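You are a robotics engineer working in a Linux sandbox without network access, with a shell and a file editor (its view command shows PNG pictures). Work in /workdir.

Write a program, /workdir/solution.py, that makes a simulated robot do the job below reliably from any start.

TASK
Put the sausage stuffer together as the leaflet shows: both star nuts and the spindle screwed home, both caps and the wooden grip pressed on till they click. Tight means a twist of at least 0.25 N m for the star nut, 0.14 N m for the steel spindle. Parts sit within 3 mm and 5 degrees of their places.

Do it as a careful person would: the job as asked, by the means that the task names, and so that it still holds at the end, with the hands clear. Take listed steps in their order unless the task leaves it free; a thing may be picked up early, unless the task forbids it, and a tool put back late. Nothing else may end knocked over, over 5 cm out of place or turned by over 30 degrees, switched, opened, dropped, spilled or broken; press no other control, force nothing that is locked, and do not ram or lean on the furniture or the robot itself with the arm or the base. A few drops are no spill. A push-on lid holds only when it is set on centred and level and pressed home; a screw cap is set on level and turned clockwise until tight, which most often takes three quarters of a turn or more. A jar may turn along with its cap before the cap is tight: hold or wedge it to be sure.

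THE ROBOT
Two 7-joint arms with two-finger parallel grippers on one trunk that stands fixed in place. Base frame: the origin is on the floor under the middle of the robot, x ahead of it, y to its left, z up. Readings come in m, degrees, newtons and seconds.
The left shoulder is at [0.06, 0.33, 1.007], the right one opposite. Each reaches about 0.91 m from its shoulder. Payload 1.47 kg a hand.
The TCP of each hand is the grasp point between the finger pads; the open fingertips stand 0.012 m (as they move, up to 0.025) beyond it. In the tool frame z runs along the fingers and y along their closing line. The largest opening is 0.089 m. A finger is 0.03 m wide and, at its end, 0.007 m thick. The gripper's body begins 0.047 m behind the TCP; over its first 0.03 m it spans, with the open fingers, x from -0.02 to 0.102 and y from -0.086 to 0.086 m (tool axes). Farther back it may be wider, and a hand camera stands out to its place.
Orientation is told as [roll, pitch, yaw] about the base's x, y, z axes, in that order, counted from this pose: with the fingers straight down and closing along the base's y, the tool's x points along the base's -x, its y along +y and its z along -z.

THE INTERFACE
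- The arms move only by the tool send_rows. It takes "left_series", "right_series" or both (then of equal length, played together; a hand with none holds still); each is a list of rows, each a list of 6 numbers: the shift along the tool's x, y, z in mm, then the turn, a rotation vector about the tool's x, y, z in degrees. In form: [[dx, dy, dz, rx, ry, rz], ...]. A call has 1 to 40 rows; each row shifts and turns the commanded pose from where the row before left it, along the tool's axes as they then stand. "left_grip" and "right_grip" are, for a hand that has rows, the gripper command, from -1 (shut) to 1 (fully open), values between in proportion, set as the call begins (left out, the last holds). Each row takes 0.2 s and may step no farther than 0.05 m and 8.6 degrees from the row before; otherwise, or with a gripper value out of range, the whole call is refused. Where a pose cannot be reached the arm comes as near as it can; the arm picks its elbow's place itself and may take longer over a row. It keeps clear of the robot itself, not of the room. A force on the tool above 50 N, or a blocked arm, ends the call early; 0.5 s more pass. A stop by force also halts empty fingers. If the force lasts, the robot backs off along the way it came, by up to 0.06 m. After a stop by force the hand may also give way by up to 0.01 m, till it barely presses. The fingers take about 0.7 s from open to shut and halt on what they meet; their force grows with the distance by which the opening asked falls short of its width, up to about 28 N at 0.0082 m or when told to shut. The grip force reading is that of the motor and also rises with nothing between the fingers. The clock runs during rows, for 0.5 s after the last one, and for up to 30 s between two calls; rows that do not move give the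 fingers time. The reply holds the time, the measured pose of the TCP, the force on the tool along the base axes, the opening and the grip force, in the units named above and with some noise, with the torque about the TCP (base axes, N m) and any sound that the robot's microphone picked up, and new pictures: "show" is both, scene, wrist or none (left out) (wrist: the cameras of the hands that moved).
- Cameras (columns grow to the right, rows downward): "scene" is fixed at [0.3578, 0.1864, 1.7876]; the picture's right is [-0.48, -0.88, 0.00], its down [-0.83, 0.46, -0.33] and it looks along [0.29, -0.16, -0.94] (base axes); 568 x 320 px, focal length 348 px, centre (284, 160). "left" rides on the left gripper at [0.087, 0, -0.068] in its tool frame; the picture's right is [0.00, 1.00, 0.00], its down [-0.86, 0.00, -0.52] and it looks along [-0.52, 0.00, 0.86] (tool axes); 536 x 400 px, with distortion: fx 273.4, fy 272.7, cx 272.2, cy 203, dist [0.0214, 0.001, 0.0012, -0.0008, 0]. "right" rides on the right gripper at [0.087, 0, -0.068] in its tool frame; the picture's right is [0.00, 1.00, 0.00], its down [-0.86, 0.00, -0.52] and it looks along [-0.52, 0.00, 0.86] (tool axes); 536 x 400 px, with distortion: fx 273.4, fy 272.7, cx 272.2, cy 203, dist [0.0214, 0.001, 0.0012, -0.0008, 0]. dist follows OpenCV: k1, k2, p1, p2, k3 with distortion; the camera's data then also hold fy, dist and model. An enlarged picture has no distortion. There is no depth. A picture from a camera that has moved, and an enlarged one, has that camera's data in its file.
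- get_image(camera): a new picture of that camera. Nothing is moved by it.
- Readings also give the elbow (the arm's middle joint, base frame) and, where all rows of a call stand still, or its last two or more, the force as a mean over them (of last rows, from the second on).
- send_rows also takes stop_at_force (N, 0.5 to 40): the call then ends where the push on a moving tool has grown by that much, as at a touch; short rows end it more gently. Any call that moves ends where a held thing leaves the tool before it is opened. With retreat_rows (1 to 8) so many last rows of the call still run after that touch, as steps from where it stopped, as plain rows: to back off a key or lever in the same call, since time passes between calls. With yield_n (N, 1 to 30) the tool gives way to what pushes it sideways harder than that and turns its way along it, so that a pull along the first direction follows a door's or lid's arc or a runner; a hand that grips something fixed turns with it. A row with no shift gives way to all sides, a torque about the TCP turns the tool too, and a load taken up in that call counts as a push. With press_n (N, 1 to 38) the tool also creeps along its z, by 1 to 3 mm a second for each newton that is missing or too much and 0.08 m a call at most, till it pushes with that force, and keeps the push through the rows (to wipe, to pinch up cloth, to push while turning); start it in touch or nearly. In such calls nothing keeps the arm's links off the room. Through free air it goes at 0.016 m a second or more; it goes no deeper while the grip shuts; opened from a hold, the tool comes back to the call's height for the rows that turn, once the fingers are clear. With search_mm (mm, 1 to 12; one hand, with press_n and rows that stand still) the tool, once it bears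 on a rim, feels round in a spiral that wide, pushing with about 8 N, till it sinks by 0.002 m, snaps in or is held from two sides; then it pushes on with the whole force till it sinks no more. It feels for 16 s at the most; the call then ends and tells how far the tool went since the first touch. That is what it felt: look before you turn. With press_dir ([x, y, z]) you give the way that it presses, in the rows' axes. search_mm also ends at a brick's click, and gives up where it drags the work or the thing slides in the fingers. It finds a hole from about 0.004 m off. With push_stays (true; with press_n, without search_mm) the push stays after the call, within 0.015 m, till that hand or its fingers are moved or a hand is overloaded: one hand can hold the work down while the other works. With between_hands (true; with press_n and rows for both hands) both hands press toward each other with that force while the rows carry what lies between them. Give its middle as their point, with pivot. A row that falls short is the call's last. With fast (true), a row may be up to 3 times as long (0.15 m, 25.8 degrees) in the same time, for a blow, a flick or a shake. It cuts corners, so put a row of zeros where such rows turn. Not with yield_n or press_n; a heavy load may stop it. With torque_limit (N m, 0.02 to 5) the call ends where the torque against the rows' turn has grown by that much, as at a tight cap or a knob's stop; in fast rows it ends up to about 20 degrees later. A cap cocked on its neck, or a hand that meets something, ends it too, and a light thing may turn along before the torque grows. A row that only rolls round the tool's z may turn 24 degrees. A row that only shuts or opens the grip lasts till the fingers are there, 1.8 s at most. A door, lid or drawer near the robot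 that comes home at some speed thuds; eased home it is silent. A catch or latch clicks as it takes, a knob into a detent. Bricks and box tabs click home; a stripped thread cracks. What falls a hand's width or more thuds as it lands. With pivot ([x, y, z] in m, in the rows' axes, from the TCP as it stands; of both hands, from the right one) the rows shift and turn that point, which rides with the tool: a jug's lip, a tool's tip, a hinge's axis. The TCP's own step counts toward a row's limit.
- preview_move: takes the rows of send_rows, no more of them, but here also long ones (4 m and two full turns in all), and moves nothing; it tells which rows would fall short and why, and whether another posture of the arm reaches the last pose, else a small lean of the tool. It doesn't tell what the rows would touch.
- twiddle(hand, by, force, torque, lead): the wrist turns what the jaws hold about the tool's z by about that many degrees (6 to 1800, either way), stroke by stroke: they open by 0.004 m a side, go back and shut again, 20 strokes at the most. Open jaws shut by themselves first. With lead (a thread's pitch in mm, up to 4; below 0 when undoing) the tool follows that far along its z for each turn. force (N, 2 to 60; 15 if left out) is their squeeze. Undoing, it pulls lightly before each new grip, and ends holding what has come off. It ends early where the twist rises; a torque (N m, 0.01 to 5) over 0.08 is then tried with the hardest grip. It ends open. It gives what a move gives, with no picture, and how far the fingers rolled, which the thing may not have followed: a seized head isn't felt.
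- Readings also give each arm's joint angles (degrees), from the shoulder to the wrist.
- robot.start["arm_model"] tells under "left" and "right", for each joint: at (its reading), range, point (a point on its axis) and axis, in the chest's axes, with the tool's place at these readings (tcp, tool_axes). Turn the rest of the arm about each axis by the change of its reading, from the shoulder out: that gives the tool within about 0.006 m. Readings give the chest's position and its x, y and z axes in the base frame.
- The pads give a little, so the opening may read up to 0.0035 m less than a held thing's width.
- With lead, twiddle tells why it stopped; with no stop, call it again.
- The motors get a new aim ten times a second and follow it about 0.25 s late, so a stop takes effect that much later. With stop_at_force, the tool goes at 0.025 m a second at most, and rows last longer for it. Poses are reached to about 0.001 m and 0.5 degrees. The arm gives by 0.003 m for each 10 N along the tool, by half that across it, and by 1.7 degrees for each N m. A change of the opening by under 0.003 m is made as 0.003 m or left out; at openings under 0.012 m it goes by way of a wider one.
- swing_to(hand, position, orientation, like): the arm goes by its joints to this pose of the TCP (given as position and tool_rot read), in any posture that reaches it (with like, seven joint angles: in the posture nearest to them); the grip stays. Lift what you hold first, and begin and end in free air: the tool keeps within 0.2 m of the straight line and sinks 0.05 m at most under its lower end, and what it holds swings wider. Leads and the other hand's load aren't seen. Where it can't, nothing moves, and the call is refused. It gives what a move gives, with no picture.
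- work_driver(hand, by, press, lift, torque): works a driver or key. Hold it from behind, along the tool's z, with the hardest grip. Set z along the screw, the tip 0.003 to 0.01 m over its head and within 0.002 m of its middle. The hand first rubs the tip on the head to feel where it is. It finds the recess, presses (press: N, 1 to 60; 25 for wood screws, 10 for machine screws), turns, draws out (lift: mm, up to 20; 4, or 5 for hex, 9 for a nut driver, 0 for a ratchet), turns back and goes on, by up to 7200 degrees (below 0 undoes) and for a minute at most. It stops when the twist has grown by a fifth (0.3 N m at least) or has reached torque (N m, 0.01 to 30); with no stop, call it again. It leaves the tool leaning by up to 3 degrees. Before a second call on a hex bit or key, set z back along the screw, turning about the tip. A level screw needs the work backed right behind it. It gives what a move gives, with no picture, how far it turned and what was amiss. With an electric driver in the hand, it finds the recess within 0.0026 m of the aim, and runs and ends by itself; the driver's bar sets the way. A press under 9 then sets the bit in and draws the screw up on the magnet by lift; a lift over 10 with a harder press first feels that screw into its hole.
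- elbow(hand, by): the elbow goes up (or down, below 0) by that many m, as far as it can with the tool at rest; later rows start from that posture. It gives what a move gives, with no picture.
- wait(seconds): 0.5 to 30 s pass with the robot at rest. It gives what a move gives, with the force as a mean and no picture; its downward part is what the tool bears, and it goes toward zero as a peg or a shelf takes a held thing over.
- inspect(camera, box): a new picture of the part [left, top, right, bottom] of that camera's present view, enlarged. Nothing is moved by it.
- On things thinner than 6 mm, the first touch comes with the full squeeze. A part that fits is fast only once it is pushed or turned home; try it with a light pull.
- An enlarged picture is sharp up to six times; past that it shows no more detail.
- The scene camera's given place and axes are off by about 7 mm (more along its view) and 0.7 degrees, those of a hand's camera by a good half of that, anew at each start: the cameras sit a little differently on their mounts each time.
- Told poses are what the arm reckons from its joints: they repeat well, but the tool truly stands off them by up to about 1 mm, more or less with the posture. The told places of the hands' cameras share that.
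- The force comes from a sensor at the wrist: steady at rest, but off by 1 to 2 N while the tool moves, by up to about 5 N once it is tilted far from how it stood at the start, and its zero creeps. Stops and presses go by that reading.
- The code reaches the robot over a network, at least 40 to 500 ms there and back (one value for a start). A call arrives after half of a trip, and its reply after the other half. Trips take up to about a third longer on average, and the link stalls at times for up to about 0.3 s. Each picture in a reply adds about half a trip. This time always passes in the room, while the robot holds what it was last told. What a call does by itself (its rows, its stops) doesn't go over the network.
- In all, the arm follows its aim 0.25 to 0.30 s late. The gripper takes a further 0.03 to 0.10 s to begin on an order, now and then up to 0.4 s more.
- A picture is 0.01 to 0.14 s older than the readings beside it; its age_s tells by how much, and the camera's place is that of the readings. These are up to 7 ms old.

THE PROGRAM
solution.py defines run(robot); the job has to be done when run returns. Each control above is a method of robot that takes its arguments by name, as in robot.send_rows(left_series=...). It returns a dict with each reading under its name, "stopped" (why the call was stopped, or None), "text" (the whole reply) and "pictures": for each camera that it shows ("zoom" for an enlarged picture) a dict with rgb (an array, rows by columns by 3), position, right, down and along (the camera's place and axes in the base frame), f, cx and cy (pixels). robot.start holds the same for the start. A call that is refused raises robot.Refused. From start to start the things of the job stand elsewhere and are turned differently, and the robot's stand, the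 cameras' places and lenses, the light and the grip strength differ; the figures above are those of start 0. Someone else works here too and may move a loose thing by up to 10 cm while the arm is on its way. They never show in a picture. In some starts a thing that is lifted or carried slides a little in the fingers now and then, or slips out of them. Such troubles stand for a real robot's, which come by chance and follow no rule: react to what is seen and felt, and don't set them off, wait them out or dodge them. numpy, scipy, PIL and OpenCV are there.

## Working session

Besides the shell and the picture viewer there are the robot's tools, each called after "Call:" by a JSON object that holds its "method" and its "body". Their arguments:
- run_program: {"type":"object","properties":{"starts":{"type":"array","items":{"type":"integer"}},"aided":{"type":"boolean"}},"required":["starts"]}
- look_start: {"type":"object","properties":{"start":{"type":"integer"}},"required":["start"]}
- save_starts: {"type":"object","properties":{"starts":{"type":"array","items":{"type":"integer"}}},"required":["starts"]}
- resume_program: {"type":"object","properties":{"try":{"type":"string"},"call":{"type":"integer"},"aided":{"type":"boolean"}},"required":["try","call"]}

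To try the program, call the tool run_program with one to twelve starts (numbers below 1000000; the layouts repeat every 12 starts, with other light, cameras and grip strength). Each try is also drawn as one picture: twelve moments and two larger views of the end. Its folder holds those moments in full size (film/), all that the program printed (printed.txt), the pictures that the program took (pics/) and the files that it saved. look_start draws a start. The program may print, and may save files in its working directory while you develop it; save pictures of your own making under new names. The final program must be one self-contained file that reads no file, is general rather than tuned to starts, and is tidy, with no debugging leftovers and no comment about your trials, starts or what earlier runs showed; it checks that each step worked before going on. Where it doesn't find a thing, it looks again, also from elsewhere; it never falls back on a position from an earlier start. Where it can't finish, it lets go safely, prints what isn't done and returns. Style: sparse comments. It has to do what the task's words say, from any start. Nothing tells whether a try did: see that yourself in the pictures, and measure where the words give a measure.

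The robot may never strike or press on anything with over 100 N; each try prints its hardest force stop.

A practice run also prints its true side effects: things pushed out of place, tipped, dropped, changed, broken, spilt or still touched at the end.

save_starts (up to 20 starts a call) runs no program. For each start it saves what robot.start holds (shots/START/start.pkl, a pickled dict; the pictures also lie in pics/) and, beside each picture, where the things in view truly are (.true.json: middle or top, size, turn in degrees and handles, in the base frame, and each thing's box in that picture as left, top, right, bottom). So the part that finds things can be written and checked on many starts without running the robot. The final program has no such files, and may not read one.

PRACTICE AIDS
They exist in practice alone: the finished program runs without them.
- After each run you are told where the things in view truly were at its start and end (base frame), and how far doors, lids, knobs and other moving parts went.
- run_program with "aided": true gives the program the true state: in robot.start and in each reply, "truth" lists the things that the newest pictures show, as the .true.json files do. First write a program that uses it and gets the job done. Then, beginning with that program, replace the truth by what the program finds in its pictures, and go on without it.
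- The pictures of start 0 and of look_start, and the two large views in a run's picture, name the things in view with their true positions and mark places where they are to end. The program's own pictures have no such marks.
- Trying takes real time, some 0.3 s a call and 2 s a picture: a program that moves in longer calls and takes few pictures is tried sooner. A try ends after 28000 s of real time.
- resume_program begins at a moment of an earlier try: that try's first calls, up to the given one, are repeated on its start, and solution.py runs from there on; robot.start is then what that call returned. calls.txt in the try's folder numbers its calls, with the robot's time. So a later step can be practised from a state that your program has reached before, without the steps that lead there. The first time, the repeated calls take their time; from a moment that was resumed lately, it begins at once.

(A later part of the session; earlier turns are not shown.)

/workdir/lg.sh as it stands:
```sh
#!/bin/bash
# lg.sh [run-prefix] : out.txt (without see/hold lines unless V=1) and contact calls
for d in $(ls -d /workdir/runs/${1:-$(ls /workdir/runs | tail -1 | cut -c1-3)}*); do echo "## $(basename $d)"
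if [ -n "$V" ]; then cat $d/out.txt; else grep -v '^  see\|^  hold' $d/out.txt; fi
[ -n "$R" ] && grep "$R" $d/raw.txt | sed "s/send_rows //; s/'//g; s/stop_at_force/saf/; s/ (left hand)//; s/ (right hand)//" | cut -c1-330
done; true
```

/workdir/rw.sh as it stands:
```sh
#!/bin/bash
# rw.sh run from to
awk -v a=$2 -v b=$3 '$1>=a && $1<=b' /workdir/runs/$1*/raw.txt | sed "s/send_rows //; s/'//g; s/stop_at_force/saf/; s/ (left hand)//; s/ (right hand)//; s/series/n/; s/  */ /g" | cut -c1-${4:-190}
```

```bash
cd /workdir && cat src/c_parts.py src/e_arm.py
```

```text
# ---------------------------------------------------------------- the parts, in mm from the middle of their feet

BASE = Shape([block((-109.8, 109.8), (-67.8, 67.8), (4, 15.7), "green"), block((-90, 90), (-50, 50), (0, 4), "green"),
              Lathe([(44, 16), (49, 16), (49, 23), (45.2, 23), (44, 21)], "green"),
              *[pin(x, 0, 3.9, 16, 169, 2.9, 3) for x in (-80, 80)],
              *[pin(x, -52.5, 3, 16, 40, 2, 2) for x in (-26, 26)]])
CANISTER = Shape([Lathe([(0, 0), (42.6, 0), (42.6, 100), (41.5, 100), (40, 97), (40, 3), (0, 3)], "steel"),
                  Lathe([(0, 50), (39.9, 50), (39.9, 59), (0, 59)], "pink"),
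                  block((-21, 21), (-49.7, -41.5), (8, 48), "steel"), block((-21, 21), (-56.7, -49.7), (8, 11), "steel"),
                  *[block((s * 19, s * 21), (-54.5, -49.7), (11, 48), "steel") for s in (-1, 1)],
                  *[block((s * 12.5, s * 21), (-56.7, -54.5), (11, 48), "steel") for s in (-1, 1)],
                  *[block((-5, 5), (42, 60.5), z, "steel") for z in ((40.5, 46.3), (90.6, 95.8))],
                  block((-7.7, 7.7), (60.5, 78), (39, 99.7), "black")])
NOZZLE = Shape([Prism([(16.7, -14), (16.7, 14), (14, 16.7), (-14, 16.7), (-16.7, 14), (-16.7, -14), (-14, -16.7),
                       (14, -16.7)], 0, 3, "white"), Lathe([(0, 3), (11, 3), (8, 87), (0, 87)], "white")], 1.0)
PISTON = Shape([Lathe([(0, 0), (38, 0), (39.25, 2), (39.25, 12), (0, 12)], "steel"),
                Lathe([(0, 12), (39.2, 12), (38, 14), (14, 14), (14, 36), (9.4, 36), (7.4, 34), (7.4, 18), (0, 18)], "white"),
                pin(27, 0, 2.5, 14, 23, 1.5, 2)], 1.2)
VENT_CAP = Shape([pin(0, 0, 7, 0, 26, 5.5, 2, "yellow")], 0.7)
TUBE = Shape([Lathe([(4.5, 1.5), (5.75, 0), (9, 0), (9, 130), (5.75, 130), (4.5, 128.5)], "steel")], 1.0)
CROSSBAR = Shape([block((-15, 15), (-97, 97), (0, 13.8), "green"),
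                  Lathe([(6.5, 14), (13, 14), (13, 32), (8, 32), (6.5, 30.5)], "yellow"),
                  *[Lathe([(0, 13.8), (4.45, 13.8), (4.45, 13.9), (0, 13.9)], "steel", at=(0, y, 0)) for y in (-80, 80)]], 1.2)
NUT = Shape([Prism([level(a)[:2] * (17.8 - 2.2 * level(6 * a)[0]) for a in np.arange(48) * 7.5], 7, 20, "black"),
             Lathe([(4.4, 0), (9, 0), (9, 7), (4.4, 7)], "black"),
             Lathe([(0, 20), (4.36, 20), (4.36, 20.1), (0, 20.1)], "black")], 1.0)
SPINDLE = Shape([Lathe([(0, 0), (4.4, 0), (5.8, 2), (5.8, 74.8), (15.55, 74.8), (15.55, 87.8), (0, 87.8)], "steel"),
                 block((-5, 5), (-5, 5), (87.8, 98.5), "steel"), block((-3.5, 3.5), (-3.5, 3.5), (100.2, 100.3), "steel"),
                 pin(0, 0, 3.1, 100.3, 110, 2, 2)], 0.8)
WHEEL = Shape([Lathe([(34, 2.5), (36, 0.5), (43, 0.5), (45, 2.5), (45, 10), (43, 12), (36, 12), (34, 10)], "black"),
               *[block(*sides[::order], z, "black") for s in (-1, 1) for order in (1, -1)
                 for *sides, z in (((s * 13.4, s * 34), (-3.85, 3.85), (2.3, 9.8)),)],
               Prism([(-13.4, -13.4), (13.4, -13.4), (13.4, 13.4), (-13.4, 13.4)], 0, 12, "black",
                     hole=[(-5.5, -5.5), (-5.5, 5.5), (5.5, 5.5), (5.5, -5.5)]),
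               pin(39.4, 0, 3, 12, 26, 2, 2)], 1.0)
GRIP = Shape([Lathe([(0, 0), (8.45, 0), (8.4, 15.7), (10.45, 28), (9.5, 36), (5, 40), (0, 40)], "wood")], 0.8)
RED_CAP = Shape([Lathe([(0, 10), (3.5, 10), (3.5, 0), (11, 0), (11, 15), (7.3, 18), (0, 18)], "red")], 0.7)
BOARD = Shape([block((-154.5, 154.5), (-114.5, 114.5), (0, 8), "blue")], 4.0)
PEGS = Shape([Lathe([(6.55, 8), (10.6, 8), (10.6, 38), (6.55, 38)], "blue", at=(115, 50, 0)),
              *[pin(x, -80, 2.5, 8, 17, 2, 1, "blue") for x in (65, 125)],
              *[pin(x, 70, 3.5, 8, 34, 3, 1, "blue") for x in (-80, -10)]])
CRADLE = Shape([block((-115, -95), (35, 42), (8, 16), "blue")])
FINGER_EDGES = Wire([np.multiply(line, [1, s, 1]) for s in (-1, 1) for line in (
    [(16.64, 51.0, -4.06), (16.68, 51.0, 7.94)], [(16.68, 50.2, 9.34), (16.68, 46.8, 9.34)],
    [(11.04, 44.4, 10.86), (-10.96, 44.4, 10.94)], [(-13.97, 44.3, 8.05), (-14.07, 44.3, -20.95)])])


def advance(width):
    """How far, in mm, the fingers have moved forward from fully open."""
    return np.sqrt(55 ** 2 - (width / 2 - 8.99) ** 2) - 42.04


@lru_cache(None)
def finger_shape(width):
    a, h = advance(width), width / 2
    boxes = [(13.88, h - 0.04, h + 1.17, a - 25, a + 10.91), (16.65, h + 1.17, h + 6.85, a - 26, a + 9.62),
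             (8.66, h + 6.85, h + 13.8, a - 36, a + 1)]
    return Shape([block((-x, x), (s * y0, s * y1), z, "black") for x, y0, y1, *z in boxes for s in (-1, 1)])


def hand_boxes(narrow, wide):
    """The boxes (box, axis, low and high) that the hand takes up at all openings between two widths in mm."""
    back, ahead = sorted((advance(narrow), advance(wide)))
    near, far = narrow / 2, wide / 2
    side = np.array([[(-16.7, 16.7), (near, far + 7), (back - 26, ahead + 10.5)],
                     [(-9, 9), (near + 7, far + 14), (back - 36, ahead + 1)],
                     [(-21, 21), (near + 1, far + 23), (back - 45, ahead - 26)],
                     [(-22, 22), (0, max(far + 44, 66)), (-90, ahead - 46)]])
    body = [[(-27, 27), (-55, 55), (-80, -44)], [(-41, 41), (-56, 56), (-180, -77)], [(-61, 0), (-22, 22), (-128, -75)],
            [(73, 115), (-17, 17), (-101, -59)], [(30, 93), (-9, 9), (-138, -77)], [(-50, 50), (-50, 50), (-270, -150)]]
    return np.concatenate([side, side[..., ::-1] * [[-1], [-1], [0]] + side * [[0], [0], [1]], body]) * MM


@lru_cache(None)
def hand_points(narrow, wide):
    points = []
    for box in hand_boxes(narrow, wide):
        step = 4 * MM + max(-box[2, 1], 0) / 8
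        grid = lattice(*(np.linspace(low, high, int((high - low) / step) + 2) for low, high in box))
        points.append(grid[(grid[:, :2] == box[:2, 0]).any(1) | (grid == box[:, 1]).any(1)])
    return np.concatenate(points)


class Grasps:
    """Tool poses, in a part's frame, that pinch it at a point (mm): by closing line, lean, depth and side offset."""

    def __init__(self, point, width, depths, closings=range(0, 360, 15), leans=range(0, 121, 15), offsets=(0, 7),
                 room=5, cost=0.0):
        self.width, self.opening = width, min(width + 2 * room, 88.8)
        self.round = len(closings) >= 24
        leans, offsets = (np.unique([values, np.negative(values)]) for values in (leans, offsets))
        ways = lattice(leans, depths, offsets)
        tools = [turn(Y, lean) @ shift(mm(offset, 0, depth - 11 - advance(width))) for lean, depth, offset in ways]
        self.poses = np.concatenate([frame(-Z, level(closing), mm(*point)) @ tools for closing in closings])
        self.costs = np.tile(cost + (ways[:, 2] / 11) ** 2 + np.abs(ways[:, 1] / depths[0] - 1), len(closings))
        end_on = angle((self.poses @ MOUNT)[:, :3, 3] - mm(*point), Z) < 12
        self.costs += end_on * (point[2] / 50) ** 2


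Thread = namedtuple("Thread", "length pitch torque")


class Part:
    """A part: how it looks and can lie (tilts in degrees), where it is gripped, and its seats on its host.

    It enters its seat from `entry` mm above and may stand proud there till it is pressed or screwed home. It may be
    found propped up on a board, and after an upset also tumbled over."""

    def __init__(self, name, shape, colour, folds, tilts=(0,), grasps=(), host=None, seats=(), entry=0, key=None,
                 clicks=False, thread=None, first_turn=0, bias=0.0, propped=(), tumbled=()):
        self.name, self.shape, self.colour, self.folds = name, shape, colour, folds
        self.grasps, self.host, self.seats, self.entry = grasps, host, np.array(seats), entry * MM
        self.key = key and (Shape(shape.solids[-key[0]:], 0.7), key[1])
        self.clicks, self.thread, self.first_turn, self.bias = clicks, thread, first_turn, bias
        self.tilts, self.propped, self.tumbled = tilts, propped, tumbled
        self.proud = thread.length if thread else 3 * MM * clicks
        self.parent = self.place = self.seat = None
        self.fast = self.upset = False

    @property
    def rests(self):
        return self.tilts + self.tumbled * self.upset

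    @property
    def pose(self):
        return self.parent.pose @ self.place if self.parent else self.place

    @property
    def root(self):
        return self.parent.root if self.parent else self

    def top_under(self, spot):
        """A few points on the highest face of the part that lies under a spot, or nearest to that."""
        skin = self.shape.skin
        points = apply(self.pose, skin[skin[:, 1] @ self.pose[2, :3] > 0.5, 0]) + MM * Z
        aside = norm((points - spot)[:, :2]) + (points[:, 2] > spot[2])
        points = points[aside < aside.min() + 0.012]
        return thinned(points[points[:, 2] > points[:, 2].max() - 3 * MM], 20)

    def lodge(self, T, height):
        """Notes that the part sits on its seat, turned as at this pose and so much short of home."""
        spin = heading((inv(self.host.pose @ self.seat) @ T)[:3, 0])
        self.parent, self.place = self.host, lifted(self.seat, height) @ turn(Z, spin)

    def lodge_if_seated(self):
        if self.seat is not None:
            lean, offset = (self.pose - self.host.pose @ self.seat)[:3, 2:].T
            if norm(lean) < 0.07 and norm(offset[:2]) < 4.5 * MM and offset[2] < self.proud + 3 * MM:
                self.lodge(self.pose, np.clip(offset[2], 0, self.proud))

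    def dislodge(self):
        self.parent, self.place, self.fast = None, self.pose, self.fast and self.clicks


def spun(count, *points, axes=np.eye(4)):
    return [shift(mm(*point)) @ axes @ turn(Z, 360 * k / count) for point in points for k in range(count)]


def make_parts():
    """The parts in the leaflet's order."""
    def by_corners(z, width, **choices):
        return Grasps((0, 0, z), width, (6, 4), **{"leans": range(45, 136, 15), "offsets": (7, 10, 12), "cost": 2.0, **choices})

    base = Part("base", BASE, "green", 1, key=(2, 2))
    across = [side * a + half for a in (25, 40, 55) for side in (-1, 1) for half in (0, 180)]
    canister = Part("canister", CANISTER, "pink", 1, (0,), [Grasps((0, 0, 80), 85.2, (20, 13), across, range(0, 46, 5), (0,))],
                    base, spun(1, (0, 0, 16)), 18)
    nozzle = Part("nozzle", NOZZLE, "white", 4, (95.7, 0),
                  [Grasps((0, 0, z), 22.2 - z / 14, (9, 6), leans=range(30, 151, 15), cost=z / 30 - 1) for z in (30, 42)]
                  + [Grasps((0, 0, 1.5), 33.4, (9, 5), range(0, 360, 90), range(90, 151, 15), (0, 5), 6, cost=1.5)],
                  canister, spun(4, (0, -50.6, 28), axes=turn(X, 90)), 38, propped=(90,))
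    piston = Part("piston", PISTON, "white", 1, (0,), [Grasps((0, 0, 28), 28, (10, 7), leans=range(0, 51, 10))],
                  canister, spun(24, (0, 0, 70)), 30, key=(1, 90), bias=3.0)
    vent_cap = Part("vent cap", VENT_CAP, "yellow", 0, (0, 90),
                    [Grasps((0, 0, 16), 14, (10, 6), offsets=(0, 5, 8)), by_corners(14, 14)],
                    piston, spun(24, (27, 0, 14)), 9, clicks=True)
    tubes = [Part("tube", TUBE, "steel", 0, (0, 90),
                  [Grasps((0, 0, 108), 18, (15, 7), leans=range(0, 61, 10), offsets=(0,)), by_corners(70, 18, offsets=(0, 7, 10))],
                  base, spun(24, (-80, 0, 16), (80, 0, 16)), 153) for _ in range(2)]
    crossbar = Part("crossbar", CROSSBAR, "green", 2, (0,),
                    [Grasps((0, 0, 8), 30, (6,), (0, 180), range(0, 41, 10)),
                     Grasps((0, 0, 25), 26, (9, 6, 4), leans=range(0, 51, 10), cost=0.5)],
                    base, spun(2, (0, 0, 146), axes=turn(Z, 90)), 23, tumbled=(90, 180))
    nuts = [Part("star nut", NUT, "black", 6, (0,),
                 [Grasps((0, 0, 14), 40, (10, 7), leans=range(0, 51, 10), room=4),
                  by_corners(12, 40, leans=range(45, 181, 15), offsets=(0, 10, 12))],
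                 base, spun(24, (-80, 0, 160), (80, 0, 160)), 9, thread=Thread(7 * MM, 1.2 * MM, 0.25), first_turn=60,
                 tumbled=(90, 180)) for _ in range(2)]
    spindle = Part("spindle", SPINDLE, "steel", 4, (82.1,),
                   [Grasps((0, 0, 81.3), 32, (10, 6), room=8),
                    Grasps((0, 0, 52), 11.6, (8, 5), leans=range(60, 121, 15), offsets=(0, 7), room=6, cost=2.0)],
                   crossbar, spun(24, (0, 0, -42.8)), 75, thread=Thread(10 * MM, 1.75 * MM, 0.14), propped=(0,))
    wheel = Part("handwheel", WHEEL, "black", 1, (0,), [Grasps((39.4, 0, 20), 6, (6, 4), leans=range(0, 41, 10))],
                 spindle, spun(4, (0, 0, 87.8)), 22.2, key=(1, 4), tumbled=(171,))
    grip = Part("wooden grip", GRIP, "wood", 0, (0, 86), [Grasps((0, 0, 27), 20.9, (14, 8)), by_corners(27, 20.9)],
                wheel, spun(24, (39.4, 0, 12)), 14, clicks=True)
    red_cap = Part("red cap", RED_CAP, "red", 0, (0, 86),
                   [Grasps((0, 0, 9), 22, (7, 5), leans=range(0, 101, 10), offsets=(0, 6, 10)),
                    by_corners(8, 22, leans=(45, 120, 135, 150, 180))],
                   spindle, spun(24, (0, 0, 100.3)), 10, clicks=True, tumbled=(180,))
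    return [base, canister, nozzle, vent_cap, piston, *tubes, crossbar, *nuts, spindle, wheel, red_cap, grip]


# ---------------------------------------------------------------- arms

UPPER, FORE, WRIST = mm(52.5, 0, 293), mm(-77.5, 0, 342.5), mm(-76, 0, 246.8)
LIMITS = np.radians([[-175, -116, -175, -3, -175, -95, -175], [175, 118, 175, 181, 175, 178, 175]])
STRETCH = 0.643
OPEN = 88.8 * MM
PICTURE = np.array([536, 400])
MOUNT = frame([-0.5175, 0, 0.8557], [-0.8557, 0, -0.5175], mm(86.54, 0, -67.7))
DOWN = np.diag([-1.0, 1.0, -1.0])


def steps(poses, length=0.04, degrees=8.0):
    path = []
    for A, B in zip(poses, poses[1:]):
        distance, rotation = gap(A, B)
        count = int(np.ceil(max(distance / length, rotation / degrees, 1e-9)))
        path += [between(A, B, (i + 1) / count) for i in range(count)]
    return path


class Linkage:
    """Kinematics of one arm; joint angles in radians, all counted the right-handed way."""

    def __init__(self, shoulder):
        self.shoulder = shoulder

    def forward(self, q):
        R, p = np.eye(3), self.shoulder
        points, axes = [], []
        for j, (c, s) in enumerate(zip(np.cos(q), np.sin(q))):
            points.append(p)
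            axes.append(R[:, 2 - j % 2])
            R = R @ ([[c, 0, s], [0, 1, 0], [-s, 0, c]] if j % 2 else [[c, -s, 0], [s, c, 0], [0, 0, 1]])
            p = p + R @ {2: UPPER, 3: FORE, 5: WRIST}.get(j, np.zeros(3))
        return pose(R * [-1, -1, 1], p), np.array(points), np.array(axes)

    def follow(self, q, path):
        """The postures that the arm takes along a path, or None where it would fall short."""
        postures = []
        for T in path:
            for _ in range(15):
                now, points, axes = self.forward(q)
                error = np.r_[T[:3, 3] - now[:3, 3], 0.2 * rotvec(T[:3, :3] @ now[:3, :3].T)]
                if norm(error) < 0.3 * MM:
                    break
                J = np.c_[np.cross(axes, now[:3, 3] - points), 0.2 * axes]
                q = q + J @ np.linalg.solve(J.T @ J + 5e-5 * np.eye(6), error)
            if norm(error) > MM or (q < LIMITS[0] + 0.08).any() or (q > LIMITS[1] - 0.08).any():
                return None
            postures.append(q)
        return postures

    def strain(self, q4, q5, q6, q7, elbow, wrist):
        reach = wrist - self.shoulder
        sideways = unit(np.cross(Z, reach)) * np.sign(self.shoulder[1])
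        raised = unit(Z - unit(reach) * unit(reach)[..., 2:])
        swivel = np.arctan2(dot(elbow - self.shoulder, sideways), dot(elbow - self.shoulder, raised))
        by_trunk = np.clip((0.30 - norm(reach[..., :2])) / 0.03, 0, 3) * np.clip((0.08 - reach[..., 2]) / 0.04, 0, 3)
        return (((swivel - 0.03) / 0.9) ** 2 + (q5 / 2.0) ** 4 + (q7 / 2.6) ** 8 + np.exp(-(q6 / 0.25) ** 2)
                + (q6 < 0) * (0.7 + (q6 / 1.2) ** 4) + (q6 / 2.5) ** 8 + (q4 / 2.8) ** 16 + by_trunk
                + np.exp((norm(reach) - STRETCH) / 0.006))

    def at_ease(self, q, best, least):
        """Whether a posture is much like the best one for its pose, or hardly more strained."""
        return np.abs(q - best)[3:].max() < 1.2 or self.strain(*q[3:], *self.forward(q)[1][3:5]) < least + 0.7

    @staticmethod
    def wound_up(q):
        """Whether the shoulder works turned about, where it soon runs into its stops."""
        return np.cos(q[0]) + np.cos(q[2]) < -0.5 and abs(q[1]) > 0.35

    def solve(self, poses):
        """For each pose: the least strain (infinite out of reach), its posture, and points along its forearm."""
        poses = np.reshape(poses, (-1, 4, 4))
        rolls = np.radians(np.arange(-160, 161, 10))
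        outward = np.einsum("nij,kj->nki", poses[:, :3, :3], level(-np.degrees(rolls)))
        wrists = (poses[:, :3, 3] - WRIST[2] * poses[:, :3, 2])[:, None] + WRIST[0] * outward
        lengths = norm(wrists - self.shoulder)
        n, k = np.nonzero((lengths < STRETCH) & (lengths > 0.2))
        a, b, length = norm(UPPER), norm(FORE), lengths[n, k]
        line = (wrists[n, k] - self.shoulder) / length[:, None]
        fore = np.arccos((length ** 2 + b * b - a * a) / (2 * length * b)) - np.arctan(FORE[0] / FORE[2])
        upper = np.arccos((length ** 2 + a * a - b * b) / (2 * length * a)) + np.arctan(UPPER[0] / UPPER[2])
        A, B = dot(poses[n, :3, 2], line), dot(outward[n, k], line)
        solvable = np.tile(np.flatnonzero(np.hypot(A, B) > np.abs(np.cos(fore))), 2)
        n, k, line, fore, upper, A, B = (v[solvable] for v in (n, k, line, fore, upper, A, B))
        z, u = poses[n, :3, 2], outward[n, k]
        q6 = np.arctan2(B, A) + np.repeat([-1, 1], len(n) // 2) * np.arccos(np.cos(fore) / np.hypot(A, B))
        forearm = np.cos(q6)[:, None] * z + np.sin(q6)[:, None] * u
        hinge, knuckle = unit(np.cross(line, forearm)), np.cross(u, z)
        q5 = np.arctan2(dot(knuckle, np.cross(forearm, hinge)), dot(knuckle, hinge))
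        arm = np.cos(upper)[:, None] * line - np.sin(upper)[:, None] * np.cross(hinge, line)
        elbow = self.shoulder + UPPER[2] * arm + UPPER[0] * np.cross(hinge, arm)
        strain = self.strain(fore + upper, q5, q6, rolls[k], elbow, wrists[n, k])
        order = np.argsort(strain)
        best = order[np.unique(n[order], return_index=True)[1]]
        best = best[strain[best] < 7]
        arm, hinge = arm[best], hinge[best]
        pivot = unit(np.cross(Z, arm))
        pivot *= np.sign(dot(pivot, hinge + Y))[:, None]
        costs, postures = np.full(len(poses), np.inf), np.zeros((len(poses), 7))
        costs[n[best]] = strain[best]
        postures[n[best]] = np.c_[np.arctan2(-pivot[:, 0], pivot[:, 1]), np.arctan2(dot(arm, np.cross(pivot, Z)), arm[:, 2]),
                                  np.arctan2(dot(hinge, np.cross(arm, pivot)), dot(hinge, pivot)),
                                  (fore + upper)[best], q5[best], q6[best], rolls[k[best]]]
        forearms = np.tile(self.shoulder + Z, (len(poses), 6, 1))
        forearms[n[best]] = wrists[n[best], k[best], None] - forearm[best, None] * np.linspace(0, 0.3, 6)[:, None]
        return costs, postures, forearms

    def drawn_in(self, T):
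        """The pose, moved toward the shoulder as far as the reach demands."""
        outward = level(np.arange(-150, 151, 10)) @ T[:3, :3].T
        for _ in range(40):
            reach = T[:3, 3] - WRIST[2] * T[:3, 2] - self.shoulder
            if norm(reach + WRIST[0] * outward).min() < STRETCH - 0.006:
                break
            T = shift(-0.004 * unit(reach * [1, 1, 0])) @ T
        return T

    def upward(self, T, height, length=0.02):
        return [self.drawn_in(stage) for stage in steps([T, lifted(T, height)], length)]


class Arm(Linkage):
    def __init__(self, robot, side):
        sign = 1 if side == "left" else -1
        super().__init__(np.array(robot.start["chest position"]) + [0.06, 0.33 * sign, 0])
        self.robot, self.side = robot, side
        self.signs = np.resize([-sign, 1], 7)
        self.rest = frame(-Z, level(20 * sign - 90), self.shoulder + 0.34 * level(20 * sign) + 0.1 * Z)
        self.mount, self.mount_support, self.gains = MOUNT, 0.0, 1.0
        self.held = self.held_width = self.room = None
        self.hold, self.clicked = np.eye(4), False
        self.read(robot.start)
        self.aim = self.tool

    def read(self, reply):
        rotation = Rotation.from_euler("xyz", reply[self.side + "_tool_rot"], degrees=True)
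        self.tool = pose(rotation.as_matrix() @ DOWN, reply[self.side + "_position"])
        self.q = np.radians(reply[self.side + "_joint angles"]) * self.signs
        self.force, self.torque = np.array(reply[self.side + "_force"]), np.array(reply[self.side + "_torque"])
        self.width = reply[self.side + "_gripper_width"]
        self.clicked |= any(word in str(reply.get("heard")) for word in ("snap", "click"))
        if self.held and self.width < self.held_width - min(5.5 * MM, self.held_width / 2):
            part, self.aim = self.held, self.tool
            self.take(None)
            raise Trouble(f"the {part.name} slipped out of the fingers", part)
        return reply

    @property
    def calibrated(self):
        return self.mount_support > 0.6

    def twist(self, point):
        """The torque on the tool about the upright axis through a point."""
        return self.torque[2] + np.cross(self.tool[:3, 3] - point, self.force)[2]

    def take(self, part, hold=np.eye(4)):
        self.held, self.hold, self.held_width = part, hold, self.width

    def call(self, control, **arguments):
        reply = self.read(getattr(self.robot, control)(hand=self.side, **arguments))
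        self.aim = self.tool
        return reply

    def run(self, path, opening=None, **options):
        """Sends a path of poses as rows. Gives the reason for a stop, if there was one."""
        if opening is not None:
            options[self.side + "_grip"] = float(np.clip(2 * opening / OPEN - 1, -1, 1))
        for i in range(0, len(path), 40):
            poses = np.array([self.aim, *path[i:i + 40]])
            moves = inv(poses[:-1]) @ poses[1:]
            rows = np.c_[moves[:, :3, 3] / MM, np.degrees(rotvec(moves))].round(4).tolist()
            reply = self.read(self.robot.send_rows(**{self.side + "_series": rows}, **options))
            self.aim = poses[-1]
            if "on the row's line" in reply["text"]:
                self.aim = min(steps(poses, 0.2 * MM, 0.3), key=lambda T: np.dot(gap(T, self.tool), [1, MM]))
            elif reply["stopped"] or "is now the measured one" in reply["text"]:
                self.aim = self.tool
            lost = "press_n" in options or "yield_n" in options or not alike(self.aim, self.tool, 10 + norm(self.force), 4)
            self.aim = between(self.aim, self.tool, 1.0 if lost else 0.25 * (norm(self.force) < 2))
            if reply["stopped"]:
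                return reply["stopped"]
        return None

    def move(self, *poses, length=0.04, degrees=8.0, **options):
        return self.run(steps([self.aim, *poses], length, degrees), **options)

    def glide(self, *poses, **options):
        stopped = self.move(*poses, **options)
        if stopped:
            raise Trouble(f"the {self.side} arm was stopped: {stopped}")

    def climb(self, height, length=0.02):
        self.glide(*self.upward(self.aim, height, length))

    def jaws(self, opening):
        self.run([self.aim], opening)

    def settle(self):
        self.read(self.robot.wait(seconds=0.5))

    def swing(self, T, goal):
        """Goes by the joints to a pose high in free air and a posture, in stages if need be."""
        for count in (1, 2, 4):
            posture, start = self.q, self.aim
            with suppress(self.robot.Refused):
                for share in (np.arange(count) + 1) / count:
                    q = posture + (goal - posture) * share
                    rotation = (self.forward(q)[0] if share < 1 else T)[:3, :3] @ DOWN
                    self.call("swing_to", position=between(start, T, share)[:3, 3].tolist(),
                              orientation=Rotation.from_matrix(rotation).as_euler("xyz", degrees=True).tolist(),
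                              like=np.degrees(q * self.signs).tolist())
                return

    def snap(self, box):
        return self.robot.inspect(camera=self.side, box=[float(v) for v in box])["pictures"]["zoom"]

    def screens(self, T):
        fingers = [(finger_shape(round(self.width / MM / 0.4) * 0.4), T)]
        return fingers + [(self.held.shape, T @ self.hold)] if self.held else fingers

    def view_of(self, picture, position, gains=None):
        tool = pose((camera_of(picture) @ inv(MOUNT))[:3, :3], position)
        return View(picture, tool @ self.mount, self.screens(tool), gains)

    def sighted(self, T, points):
        """Pixels, and pixels per metre, of those points that the camera has in its picture at this tool pose."""
        p = apply(inv(T @ self.mount), points)
        scale = 273 / np.maximum(p[:, 2:], MM)
        uv = PICTURE / 2 + [4, 3] + scale * p[:, :2]
        within = ((uv > 5) & (uv < PICTURE - 5)).all(1)
        return uv[within], scale[within]

    def backed(self, T, points):
        """The pose, drawn back along the fingers till the camera has a fair share of the points in its picture."""
        poses = [T @ shift(-Z * back) for back in np.arange(0, 0.15, 0.02)]
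        return max(poses, key=lambda T: min(len(self.sighted(T, points)[0]), len(points) / 3))

    def look(self, points, margin=12 * MM):
        """An enlarged view of the points, taken at rest."""
        self.settle()
        uv, scale = self.sighted(self.tool, points)
        if not len(uv):
            raise Trouble(f"the {self.side} camera could not be brought to bear")
        low, high = (uv - margin * scale).min(0), (uv + margin * scale).max(0)
        half = PICTURE / 2 * np.clip(((high - low) / PICTURE).max(), 1 / 6, 0.97)
        middle = np.clip((low + high) / 2, half, PICTURE - half)
        return self.view_of(self.snap([*(middle - half), *(middle + half)]), self.tool[:3, 3], self.gains)

    def panorama(self):
        """The whole picture at twice the resolution, pieced together from four enlargements, and the tool's place."""
        size = 2 * PICTURE - 40
        whole = {"f": 546.0, "cx": size[0] / 2 + 8, "cy": size[1] / 2 + 6}
        canvas = np.zeros((*size[::-1], 3), np.float32)
        filled = np.zeros(size[::-1], bool)
        for corner in np.array([(0, 0), (1, 0), (0, 1), (1, 1)]) * PICTURE * 0.48:
            tile = self.snap([*corner, *(corner + PICTURE * 0.52)])
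            k = whole["f"] / tile["f"]
            warp = np.c_[k * np.eye(2), [whole[c] - 0.5 - k * (tile[c] - 0.5) for c in ("cx", "cy")]]
            piece = cv2.warpAffine(tile["rgb"].astype(np.float32), warp, size, borderMode=cv2.BORDER_REPLICATE) + 1
            covers = cv2.warpAffine(np.ones(tile["rgb"].shape[:2]), warp, size) > 0.99
            if (covers & filled).any():
                piece *= canvas[covers & filled].mean(0) / piece[covers & filled].mean(0)
            canvas[covers] = piece[covers]
            filled |= covers
        return {**tile, **whole, "rgb": np.clip(canvas, 0, 255).astype(np.uint8)}, self.tool[:3, 3]

    def calibrate(self, pictures):
        """Finds how the camera sits on its mount from the outline of the open fingers."""
        views = [View(picture, MOUNT) for picture in pictures]
        across = np.arange(-15, 15.1, 1.5)
        offsets = lattice(across, across, np.arange(-28, 28.1, 2)) @ MOUNT[:3, :3].T * MM
        rough = scan([(FINGER_EDGES, np.eye(4))], offsets, views)[1]
        support, fine = refine([(FINGER_EDGES, rough)], views, leeway([10] * 3, [1] * 3),
                               reaches=(1.5, 1.5, 1, 1, 0.6, 0.6, 0.4, 0.4), sway=1e-5)
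        if support > self.mount_support and not self.calibrated:
            self.mount, self.mount_support = inv(fine) @ MOUNT, support
```

```bash
cd /workdir && ./rw.sh 031_start171 112 170 230
```

```text
113 {n: 6} t210 [571.6 472.1 899.4] F [ 0.4 -0.1 0.4] Mz 0.01 w 20.5 g 26.1 
114 wait {seconds: 0.5} t211 [571.4 472.2 899.5] F [0.2 0.4 0.5] Mz 0.01 w 20.5 g 26.2 
116 wait {seconds: 0.5} t212 [571.4 472.1 899.5] F [0.3 0.3 0.4] Mz 0.0 w 20.5 g 25.6 
118 {n: 17, saf: 8} t217 [571.4 472.5 821.9] F [ 0.3 0.1 -0.1] Mz 0.0 w 20.5 g 26.0 
119 {n: 24, saf: 4, yield_n: 2} t219 [571.2 471.7 806.1] F [ 0.3 -0.3 0.4] Mz 0.01 w 20.5 g 25.7 row 11: TOUCH 
120 {n: 1} t220 [571. 471.6 806.5] F [ 0.2 -0.5 0.8] Mz 0.02 w 20.5 g 25.8 
121 {n: 16, saf: 4, yield_n: 2} t221 [570.6 471.1 805.1] F [0.2 0.2 0. ] Mz 0.0 w 20.5 g 25.8 row 4: TOUCH 
122 {n: 16, saf: 4, yield_n: 2} t223 [570.8 470.9 799.7] F [ 0.7 -0.4 -0.3] Mz 0.02 w 20.5 g 25.6 row 5: TOUCH 
123 {n: 1} t224 [570.7 470.6 799.8] F [ 0.5 -0.6 -2. ] Mz 0.01 w 20.5 g 25.8 
124 {n: 13, saf: 4, yield_n: 2} t225 [570.9 470.7 799.5] F [ 0.8 -0.6 -0.2] Mz 0.01 w 20.5 g 25.6 row 3: TOUCH 
125 {n: 13, saf: 4, yield_n: 2} t226 [570.9 470.7 799.3] F [ 0.2 -0.4 0.6] Mz 0.0 w 20.5 g 25.5 row 3: TOUCH 
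126 wait {seconds: 0.5} t227 [570.9 470.6 799.4] F [ 0. -0.4 0.2] Mz 0.0 w 20.5 g 26.3 
128 {n: 1} t228 [569.9 470.9 802.9] F [ 0.3 -0.7 0.2] Mz 0.03 w 20.5 g 25.7 
129 {n: 14, saf: 4, yield_n: 2} t229 [570.4 470.6 799.3] F [ 1.3 0.2 -0.7] Mz 0.0 w 20.5 g 25.8 row 5: TOUCH 
130 {n: 1} t230 [570.3 470.4 802. ] F [-1.8 -0.2 -1.2] Mz 0.01 w 20.5 g 26.4 
131 {n: 14, saf: 4, yield_n: 2} t231 [571.3 470.2 801.9] F [-0.9 0.2 -0.6] Mz 0.01 w 20.5 g 25.8 row 3: TOUCH 
132 {n: 1} t232 [571.3 471.7 805.2] F [-0.6 -1.8 0.8] Mz 0.06 w 20.5 g 26.2 
133 {n: 15, saf: 4, yield_n: 2} t233 [571.5 471.9 805.5] F [-0.5 -0.7 0.7] Mz 0.03 w 20.5 g 25.8 row 2: TOUCH 
134 {n: 1} t234 [569.8 469.3 808.1] F [ 0.7 -0.6 0.1] Mz 0.01 w 20.5 g 25.8 
135 {n: 17, saf: 4, yield_n: 2} t236 [570.1 469.7 800.1] F [0.8 0.3 0.9] Mz 0.02 w 20.5 g 25.8 row 7: TOUCH 
136 {n: 1} t237 [569.2 471.3 803.3] F [-0.3 -1.1 0.1] Mz 0.01 w 20.5 g 25.6 
137 {n: 15, saf: 4, yield_n: 2} t238 [569.6 471.4 799.5] F [ 0.6 -0.7 -0.3] Mz 0.02 w 20.5 g 25.8 row 5: TOUCH 
138 {n: 1} t239 [571.5 469.7 802.4] F [-1.2 0.7 -0.4] Mz 0.03 w 20.5 g 25.7 
139 {n: 14, saf: 4, yield_n: 2} t240 [571.9 469.8 800.2] F [-0.7 0.7 -1.4] Mz 0.0 w 20.5 g 25.9 row 4: TOUCH 
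140 wait {seconds: 0.5} t241 [571.9 469.8 800.7] F [-0.2 0.4 -0.9] Mz 0.01 w 20.5 g 26.1 
142 {n: 1} t242 [571.6 470.1 803.8] F [-1.4 -2.6 0.1] Mz 0.09 w 20.5 g 25.6 
143 {n: 15, saf: 4, yield_n: 2} t244 [571.9 470.2 799.5] F [ 0.3 -0.7 -0.1] Mz 0.03 w 20.5 g 26.1 row 5: TOUCH 
144 {n: 1} t245 [570.4 471.4 802.8] F [ 1.6 -1.3 -0.6] Mz -0.04 w 20.5 g 26.1 
145 {n: 14, saf: 4, yield_n: 2} t246 [570.5 471.6 800.6] F [1.3 0.1 0. ] Mz -0.05 w 20.5 g 25.5 row 4: TOUCH 
146 {n: 1} t247 [570.8 469. 803.3] F [-1.9 -0.4 -0.3] Mz 0.07 w 20.5 g 26.1 
147 {n: 15, saf: 4, yield_n: 2} t248 [570.8 469.2 802.6] F [-0.7 -0.2 0.5] Mz 0.04 w 20.5 g 26.0 row 3: TOUCH 
148 {n: 1} t249 [571.4 471.5 806.4] F [ 1.4 -2.6 0.7] Mz 0.04 w 20.5 g 26.0 
149 {n: 16, saf: 4, yield_n: 2} t250 [570.7 470.5 804.9] F [ 0.3 -1.4 -0.1] Mz 0.02 w 20.5 g 25.6 row 4: TOUCH 
150 {n: 1} t251 [571.5 470.7 807.8] F [ 1.5 0.8 -0.6] Mz -0.14 w 20.5 g 25.6 
151 {n: 17, saf: 4, yield_n: 2} t253 [571.6 470.9 800.2] F [ 1.2 0.3 -0.5] Mz -0.06 w 20.5 g 25.8 row 7: TOUCH 
152 {n: 1} t254 [570.8 469.6 802.3] F [-2. -2.8 -1.2] Mz 0.19 w 20.5 g 26.4 
153 {n: 14, saf: 4, yield_n: 2} t255 [570.7 469.3 802.2] F [-0.3 -0.3 0.1] Mz 0.06 w 20.5 g 26.0 row 2: TOUCH 
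154 {n: 1} t256 [568.7 470.8 805.9] F [ 1.8 -0.9 -0.4] Mz -0.01 w 20.5 g 25.9 
155 {n: 15, saf: 4, yield_n: 2} t257 [568.8 471.2 800. ] F [1. 0.1 0. ] Mz -0.01 w 20.5 g 25.8 row 5: TOUCH 
156 {n: 1} t258 [571.8 470.9 801.9] F [-3. 1.5 -0.9] Mz -0.07 w 20.5 g 26.1 
157 {n: 14, saf: 4, yield_n: 2} t259 [571.6 470.8 800.7] F [-0.6 0.4 -0.9] Mz -0.07 w 20.5 g 26.0 row 4: TOUCH 
158 {n: 1} t260 [570. 469.5 803.8] F [-0.1 -2.7 -1.1] Mz 0.12 w 20.5 g 25.8 
159 {n: 15, saf: 4, yield_n: 2} t261 [570.2 470. 804.9] F [-0.8 -0.5 0.9] Mz 0.03 w 20.5 g 26.0 row 2: TOUCH 
160 {n: 1} t262 [569.4 468.8 807.7] F [0.7 1.3 0.9] Mz -0.04 w 20.5 g 26.0 
161 {n: 17, saf: 4, yield_n: 2} t264 [570. 469.5 800.1] F [1.2 0.9 0. ] Mz -0.04 w 20.5 g 26.0 row 7: TOUCH 
162 {n: 1} t264 [571.8 471.2 800.1] F [-2.8 -2. -1.9] Mz -0.02 w 20.5 g 26.1 
163 {n: 14, saf: 4, yield_n: 2} t265 [571.8 471.1 800. ] F [-0.4 -0.1 0.7] Mz -0.08 w 20.5 g 25.6 row 3: TOUCH 
164 {n: 1} t266 [568.1 470.3 803.9] F [ 1.6 -2.4 1.6] Mz 0.06 w 20.5 g 25.9 
165 {n: 14, saf: 4, yield_n: 2} t268 [568.1 470.5 800. ] F [ 2. -0.6 -0.4] Mz 0.02 w 20.5 g 26.6 row 4: TOUCH 
166 {n: 10} t270 [568. 471.3 900.1] F [-0.1 0. -5.6] Mz 0.01 w 20.5 g 26.1 
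167 {n: 20} t276 [457. 342.9 802.8] F [19. -4.7 6.8] Mz -2.0 w 41.3 g 25.7 
168 {n: 18} t280 [ 454.2 359.5 1135.3] F [0.2 0.3 0. ] Mz 0.01 w 20.8 g 25.9 
169 swing_to {hand: left, position: [0.44, 0.35, 1.15], orientation: [-0.26, -3.9, 148.99], like: [-49.61, -18.79, 38.27, 100.68, 8.66, 96.85, -43.3]} t281 [ 441.3 347.4 1148.8] F [0.1 0.1 0.5] Mz 0.01 w 20.8 g 25.9 
170 {n: 40} t290 [441.9 346.9 788.8] F [0.1 0.2 0.4] Mz 0.01 w 20.0 g 26.3 
```

```bash
cd /workdir && V=1 ./lg.sh 031_start171 | sed -n 12,36p | cut -c1-220; cat exp/dev.py; cat exp/show.py
```

```text
== ck 73 insert canister [260s]
 lower calls 73 1 off [0.  1.2 1.2]
 swing left 80 1 True
 over canister r8 views 2 sup 0.45 dz 0.6 err [ 1.  -1.2 -0.5] tilt 0.1/0 yaw 59.2/59
== ck 84 fit nozzle [276s]
  see nozzle r9 0.75 0.75 [ 0.6  0.3 -0. ] err [ 0.6 -0.2 -0.5] tilt 90.0/0 yaw 132.6/-45
 pick nozzle left cost 0.9 tilt 0 call 90
 swing left 92 1 True
  see nozzle r10 0.69 0.69 [ 0.  -0.1 -0. ] err [ 0.2 -0.2 -0.5] tilt 90.0/0 yaw 131.2/-45
  hold r11 0.69 w20.8 [ 0.3 -0.3  0.8] [ 0.   0.1 -0.8] err [ 0.1 -0.2 -1.1] tilt 89.9/0 yaw 147.6/-44
  hold r12 0.63 w20.5 [-0.3 -0.  -0.3] [-0.  -0.9  0. ] err [-0.4  0.2 -1.6] tilt 90.9/10 yaw 147.7/59
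  hold r13 0.63 w20.5 [-0.  -0.  -0.2] [-0.1 -0.3  0. ] err [-0.6 -0.5 -1.4] tilt 90.1/10 yaw -144.4/60
  see canister r14 0.51 0.49 [ 0.2 -0.   0. ] err [ 0.  -1.4 -0.5] tilt 0.1/0 yaw 59.7/59
== ck 118 insert nozzle [347s]
  hold r15 0.60 w20.5 [-0.  -0.1  0.2] [-0.1 -0.2 -0.2] err [-0.1 -0.  -1.7] tilt 90.4/11 yaw 138.1/60
  hold r16 0.59 w20.5 [-0.1 -0.   0.3] [-0.  -0.4 -0.1] err [-0.2  0.2 -1.7] tilt 90.9/11 yaw 152.8/60
 lower calls 118 47 off [-2.7 -0.1 21.1]
TROUBLE the nozzle did not go in lower:1729 < insert:1764 < fit:1846
== ck 165 trouble [426s]
 SHORT 167 (0.021621523415868104, 5.262882173588877) [ 11.3   4.  -10.7 143.1   8.7  33.8  28.8] clock: 275.5
left_position: [0.457, 0.3429, 0.8028]
left_tool_rot: [-2.9, -2.9, 144.7]
left_force: [19.0, -4.7, 6.8]
left_torque: [0.59, -0.32, -2.0]
left_gripper_width: 0.0413

# ---- development harness (not part of the final program)
import pickle, time, traceback
np.set_printoptions(precision=1, suppress=True, linewidth=220, legacy='1.25')
OUT = open('out.txt', 'w'); RAW = open('raw.txt', 'w'); T0 = time.time()
NAMES = dict(base='stuffer base', canister='filled canister', piston='white piston', crossbar='green crossbar', handwheel='black handwheel', nozzle='white nozzle', nut='star nut', tube='spacer tube', spindle='steel spindle', red='red wheel cap', vent='yellow vent cap', grip='wooden grip')
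def P(*a): print(*a, file=OUT, flush=True)
class Spy:
    def __init__(s, r, n=0): s.r, s.n, s.start, s.Refused, s.truth, s.last = r, n, r.start, r.Refused, [], None
    def __getattr__(s, k):
        def f(**kw):
            s.n += 1
            rep = getattr(s.r, k)(**kw); s.last = rep
            if rep.get('truth'): s.truth = rep['truth'] + [u for u in s.truth if not any(u['name'] == w['name'] and (u['name'] not in ('star nut', 'spacer tube') or norm(np.subtract(u['centre'], w['centre'])) < .015) for w in rep['truth'])][:40]
            if k not in ('inspect', 'get_image'):
                a = JOB.active.side if JOB.active else 'left'
                o = {q.replace(a + '_', ''): (len(v) if 'series' in q else np.round(v, 2).tolist() if not isinstance(v, (str, bool)) else v) for q, v in kw.items()}
                print(s.n, k, o, f"t{rep['clock']:.0f}", np.array(rep[a + '_position']) * 1e3, 'F', np.array(rep[a + '_force']), 'Mz', rep[a + '_torque'][2], 'w', round(rep[a + '_gripper_width'] * 1e3, 1), 'g', rep[a + '_grasp_force'], (rep['stopped'] or '').split(';')[0].replace('stopped in ', '').replace('the force on the tool changed by as much as was asked', 'TOUCH'), {q: v for q, v in rep.items() if not q.startswith(('left', 'right', 'chest', 'stopped')) and q not in ('clock', 'stopped', 'text', 'pictures', 'truth')} or '', file=RAW, flush=True)
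            return rep
        return f
def err(part, T, least=0):
    c = apply(T, part.shape.middle); name = next(v for k, v in NAMES.items() if k in part.name)
    us = [u for u in JOB.robot.truth if u['name'] == name]
    if not us: return ''
    u = min(us, key=lambda u: norm(c - u['centre']))
    if norm(c - u['centre']) < least * MM: return ''
    return f"err {(c - u['centre']) * 1e3} tilt {angle(T[:3, 2], Z):.1f}/{u['tilt']} yaw {heading(T[:3, 0]):.1f}/{u['yaw']:.0f}"
SUP = [0]; CHK = [0, None]; _refine = refine
def refine(*a, **k):
    r = _refine(*a, **k); SUP[0] = r[0]; CHK[:] = max(CHK, r, key=first); return r
REC = [0]; DONE = []
def state(): return dict(places=[(p.parent is not None, p.place) for p in JOB.parts], arms=[(a.side, a.mount, a.aim, a.tool, a.width, a.held and JOB.parts.index(a.held), a.hold) for a in JOB.arms], q=JOB.active and JOB.active.q, fast=[p.fast for p in JOB.parts], seat=[p.seat for p in JOB.parts], upset=[p.upset for p in JOB.parts], handled=JOB.handled and JOB.parts.index(JOB.handled), more=[(a.mount_support, a.held_width, a.room) for a in JOB.arms], gains=[a.gains for a in JOB.arms], done=list(DONE), active=JOB.active and JOB.active.side, surveys=JOB.surveys, n=JOB.robot.n)
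def record(tag, part, views, before):
    REC[0] += 1
    pickle.dump(dict(part=JOB.parts.index(part), before=before, after=state(), truth=JOB.robot.truth, views=[(dict(rgb=v.rgb, f=v.f, cx=v.centre[0] + .5, cy=v.centre[1] + .5), v.camera, v.screens[0][1], v.w) for v in views]), open(f'r{REC[0]:03d}_{tag}.pkl', 'wb'))
    return f'r{REC[0]}'
def checkpoint(name, **more):
    b = JOB.bench
    pickle.dump(dict(state(), bench={k: v for k, v in vars(b).items() if k not in ('parts', 'places')}, **more), open(f'ck{JOB.robot.n}.pkl', 'wb')); P(f'== ck {JOB.robot.n} {name} [{time.time() - T0:.0f}s]')
def wrap(cls, name):
    def deco(f):
        old = getattr(cls, name); setattr(cls, name, lambda *a, **k: f(old, *a, **k))
    return deco
LASTV = []; ALLV = []
@wrap(Arm, 'view_of')
def _(old, a, *x):
    v = old(a, *x); v.w = a.width; LASTV[:] = [v]; ALLV[:] = [None] * len(ALLV[:-3]) + ALLV[-3:] + [v]; return v
@wrap(Arm, 'calibrate')
def _(old, a, *x):
    r = old(a, *x); d = inv(MOUNT) @ a.mount; P('mount', a.side, d[:3, 3] * 1e3, rotvec(d) * 1e3, f'{SUP[0]:.2f}'); return r
@wrap(Bench, 'update')
def _(old, b, views):
    s = state(); r = old(b, views); P('survey', record('survey', JOB.parts[0], views, s), 'missing', [p.name for p in JOB.parts if p.place is None], 'off', [(p.name, e) for p in JOB.parts if not p.parent and p.place is not None for e in [err(p, p.pose, 4)] if e]); return r
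@wrap(Job, 'measure')
def _(old, j, part, views, *x, **k):
    s, T = state(), part.pose; CHK[0] = 0
    try: return old(j, part, views, *x, **k)
    finally: len(views) > 1 and P('  see', part.name, record('see', part, views, s), f'{CHK[0]:.2f} {SUP[0]:.2f}', (part.pose - T)[:3, 3] * 1e3, err(part, part.pose))
@wrap(Job, 'measure_hold')
def _(old, j, arm, *x, **k):
    s, H, part = state(), arm.hold, arm.held; CHK[0] = 0
    try: return old(j, arm, *x, **k)
    finally: P('  hold', record('hold', part, LASTV, s), f'{CHK[0]:.2f} w{arm.width * 1e3:.1f}', (apply(arm.hold, part.shape.middle) - apply(H, part.shape.middle)) * 1e3, np.degrees(rotvec(arm.hold @ inv(H))), err(part, arm.tool @ arm.hold))
@wrap(Job, 'check')
def _(old, j, arm, part, *x, **k):
    s, r, n = state(), None, len(ALLV)
    CHK[:] = 0, part.pose; T = part.pose
    try: r = old(j, arm, part, *x, **k); return r
    finally: P(' over', part.name, record('over', part, ALLV[n:], s), f'views {len(ALLV) - n} sup {CHK[0]:.2f} dz {(CHK[1][2, 3] - T[2, 3]) * 1e3:.1f}', err(part, part.pose))
@wrap(Job, 'pick')
def _(old, j, part, m):
    if m.arm: P(' pick', part.name, m.arm.side, f'cost {m.cost:.1f} tilt {angle((part.pose @ m.grasp)[:3, 2], -Z):.0f} call {j.robot.n}')
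    return old(j, part, m)
@wrap(Job, 'insert')
def _(old, j, arm, part):
    checkpoint('insert ' + part.name, insert=1); return old(j, arm, part)
@wrap(Job, 'lower')
def _(old, j, arm, T, *x):
    n = j.robot.n
    try: return old(j, arm, T, *x)
    finally: P(' lower calls', n, j.robot.n - n, 'off', (arm.tool @ arm.hold - T)[:3, 3] * 1e3)
for _n in ('press', 'holds_fast', 'screw', 'tighten', 'push_home', 'set_down', 'let_go'):
    @wrap(Job, _n)
    def _(old, j, *x, _n=_n):
        n = j.robot.n; r = old(j, *x); j.robot.n > n and P(' ' + _n, n, j.robot.n - n, '' if r is None else r); return r
@wrap(Job, 'fit')
def _(old, j, part):
    if j.parts.index(part) in DONE: return
    checkpoint('fit ' + part.name)
    if part.name == UNTIL: raise SystemError('until')
    try: old(j, part)
    except (Trouble, j.robot.Refused) as e:
        P('TROUBLE', e, where(e)); checkpoint('trouble', trouble=1); TROUBLES.append(e)
        if len(TROUBLES) > MOST: raise SystemError('troubles')
        raise
    DONE.append(j.parts.index(part))
TROUBLES = []
PATHS = []
@wrap(Arm, 'run')
def _(old, a, path, *x, **k):
    q, T = a.q, a.aim
    r = old(a, path, *x, **k)
    if len(path) > 3:
        PATHS.append((a.side, q, T, np.array(path), a.q, a.tool))
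        if not r and not alike(a.tool, path[-1], 6, 3): P(' SHORT', a.robot.n, gap(a.tool, path[-1]), np.degrees(a.q), a.robot.last['text'][:200])
    return r
@wrap(Arm, 'swing')
def _(old, a, *x):
    n = a.robot.n; old(a, *x); P(' swing', a.side, n, a.robot.n - n, alike(a.tool, x[0], 5, 3))
def where(e): return ' < '.join(f'{f.name}:{f.lineno}' for f in traceback.extract_tb(e.__traceback__)[::-1] if f.name not in ('_', '<lambda>'))
def run(robot):
    global JOB
    JOB = None; spy = Spy(robot); JOB = j = Job(spy)
    try:
        if RESUME:
            d = pickle.load(open(RESUME, 'rb')); spy.n = d['n']; j.bench = Bench(d['bench']['origin'], j.parts); vars(j.bench).update(d['bench']); j.surveys = d['surveys']
            for p, (fitted, T) in zip(j.parts, d['places']): p.parent, p.place = p.host if fitted else None, T
            j.arms = [a for a in j.arms if a.side in [x[0] for x in d['arms']]]
            for a, (side, a.mount, a.aim, was, _, held, a.hold) in zip(j.arms, d['arms']):
                a.aim = a.tool @ inv(was) @ a.aim
                a.held = held and j.parts[held]
                if side == d['active']: j.active = a
            DONE[:] = d['done']
            for p, p.fast, p.seat in zip(j.parts, d['fast'], d.get('seat', [None] * 20)): pass
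            for p, p.upset in zip(j.parts, d.get('upset', [])): pass
            j.handled = d.get('handled') and j.parts[d['handled']]
            if d.get('trouble') and j.handled: j.handled.upset = True
            for a, (a.mount_support, a.held_width, a.room) in zip(j.arms, d['more']): pass
            for a, a.gains in zip(j.arms, d.get('gains', [1., 1.])): pass
            if 'prepare' in globals(): prepare(j)
            if 'trial' in globals(): return trial(j, d.get('insert'))
            if d.get('insert'): j.insert(j.active, j.active.held)
            if d.get('trouble'): j.let_go(); j.survey()
        left = j.assemble(); P('LEFT', [p.name for p in left]); print('left', [p.name for p in left])
    except Exception as e:
        P(repr(e), where(e)); checkpoint('crash')
    pickle.dump(PATHS, open('paths.pkl', 'wb'))
    import resource; P(f'end call {spy.n} [{time.time() - T0:.0f}s, cpu {time.process_time():.0f}s, {resource.getrusage(0).ru_maxrss // 1024} MB]')
"""show.py run:n[:view] ...  -> v/a.png with the fitted outline"""
exec(open('/workdir/exp/off.py').read())
ims=[]
for a in sys.argv[1:]:
    run,n,*k=a.split(':');b,p,vs,d=rec(run,int(n))
    for q,(fitted,T) in zip(b.parts,d['after']['places']): q.parent,q.place=q.host if fitted else None,T
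    arm=[x for x in d['after']['arms'] if x[0]==d['after']['active']][0]
    survey=len(vs)>4
    g=b.others() if survey else b.group(p,arm[3]@arm[6]) if d['held'] is p else [(p.shape,p.pose)]
    for v in ([vs[int(k[0])]] if k else vs): ims.append(draw(v,g,screens=[] if survey or d['held'] is p else b.others(p)+b.group(p,p.pose)[1:]))
sheet(ims,*((2,'v/a.png',(1032,760)) if survey else (min(3,len(ims)),)))
```

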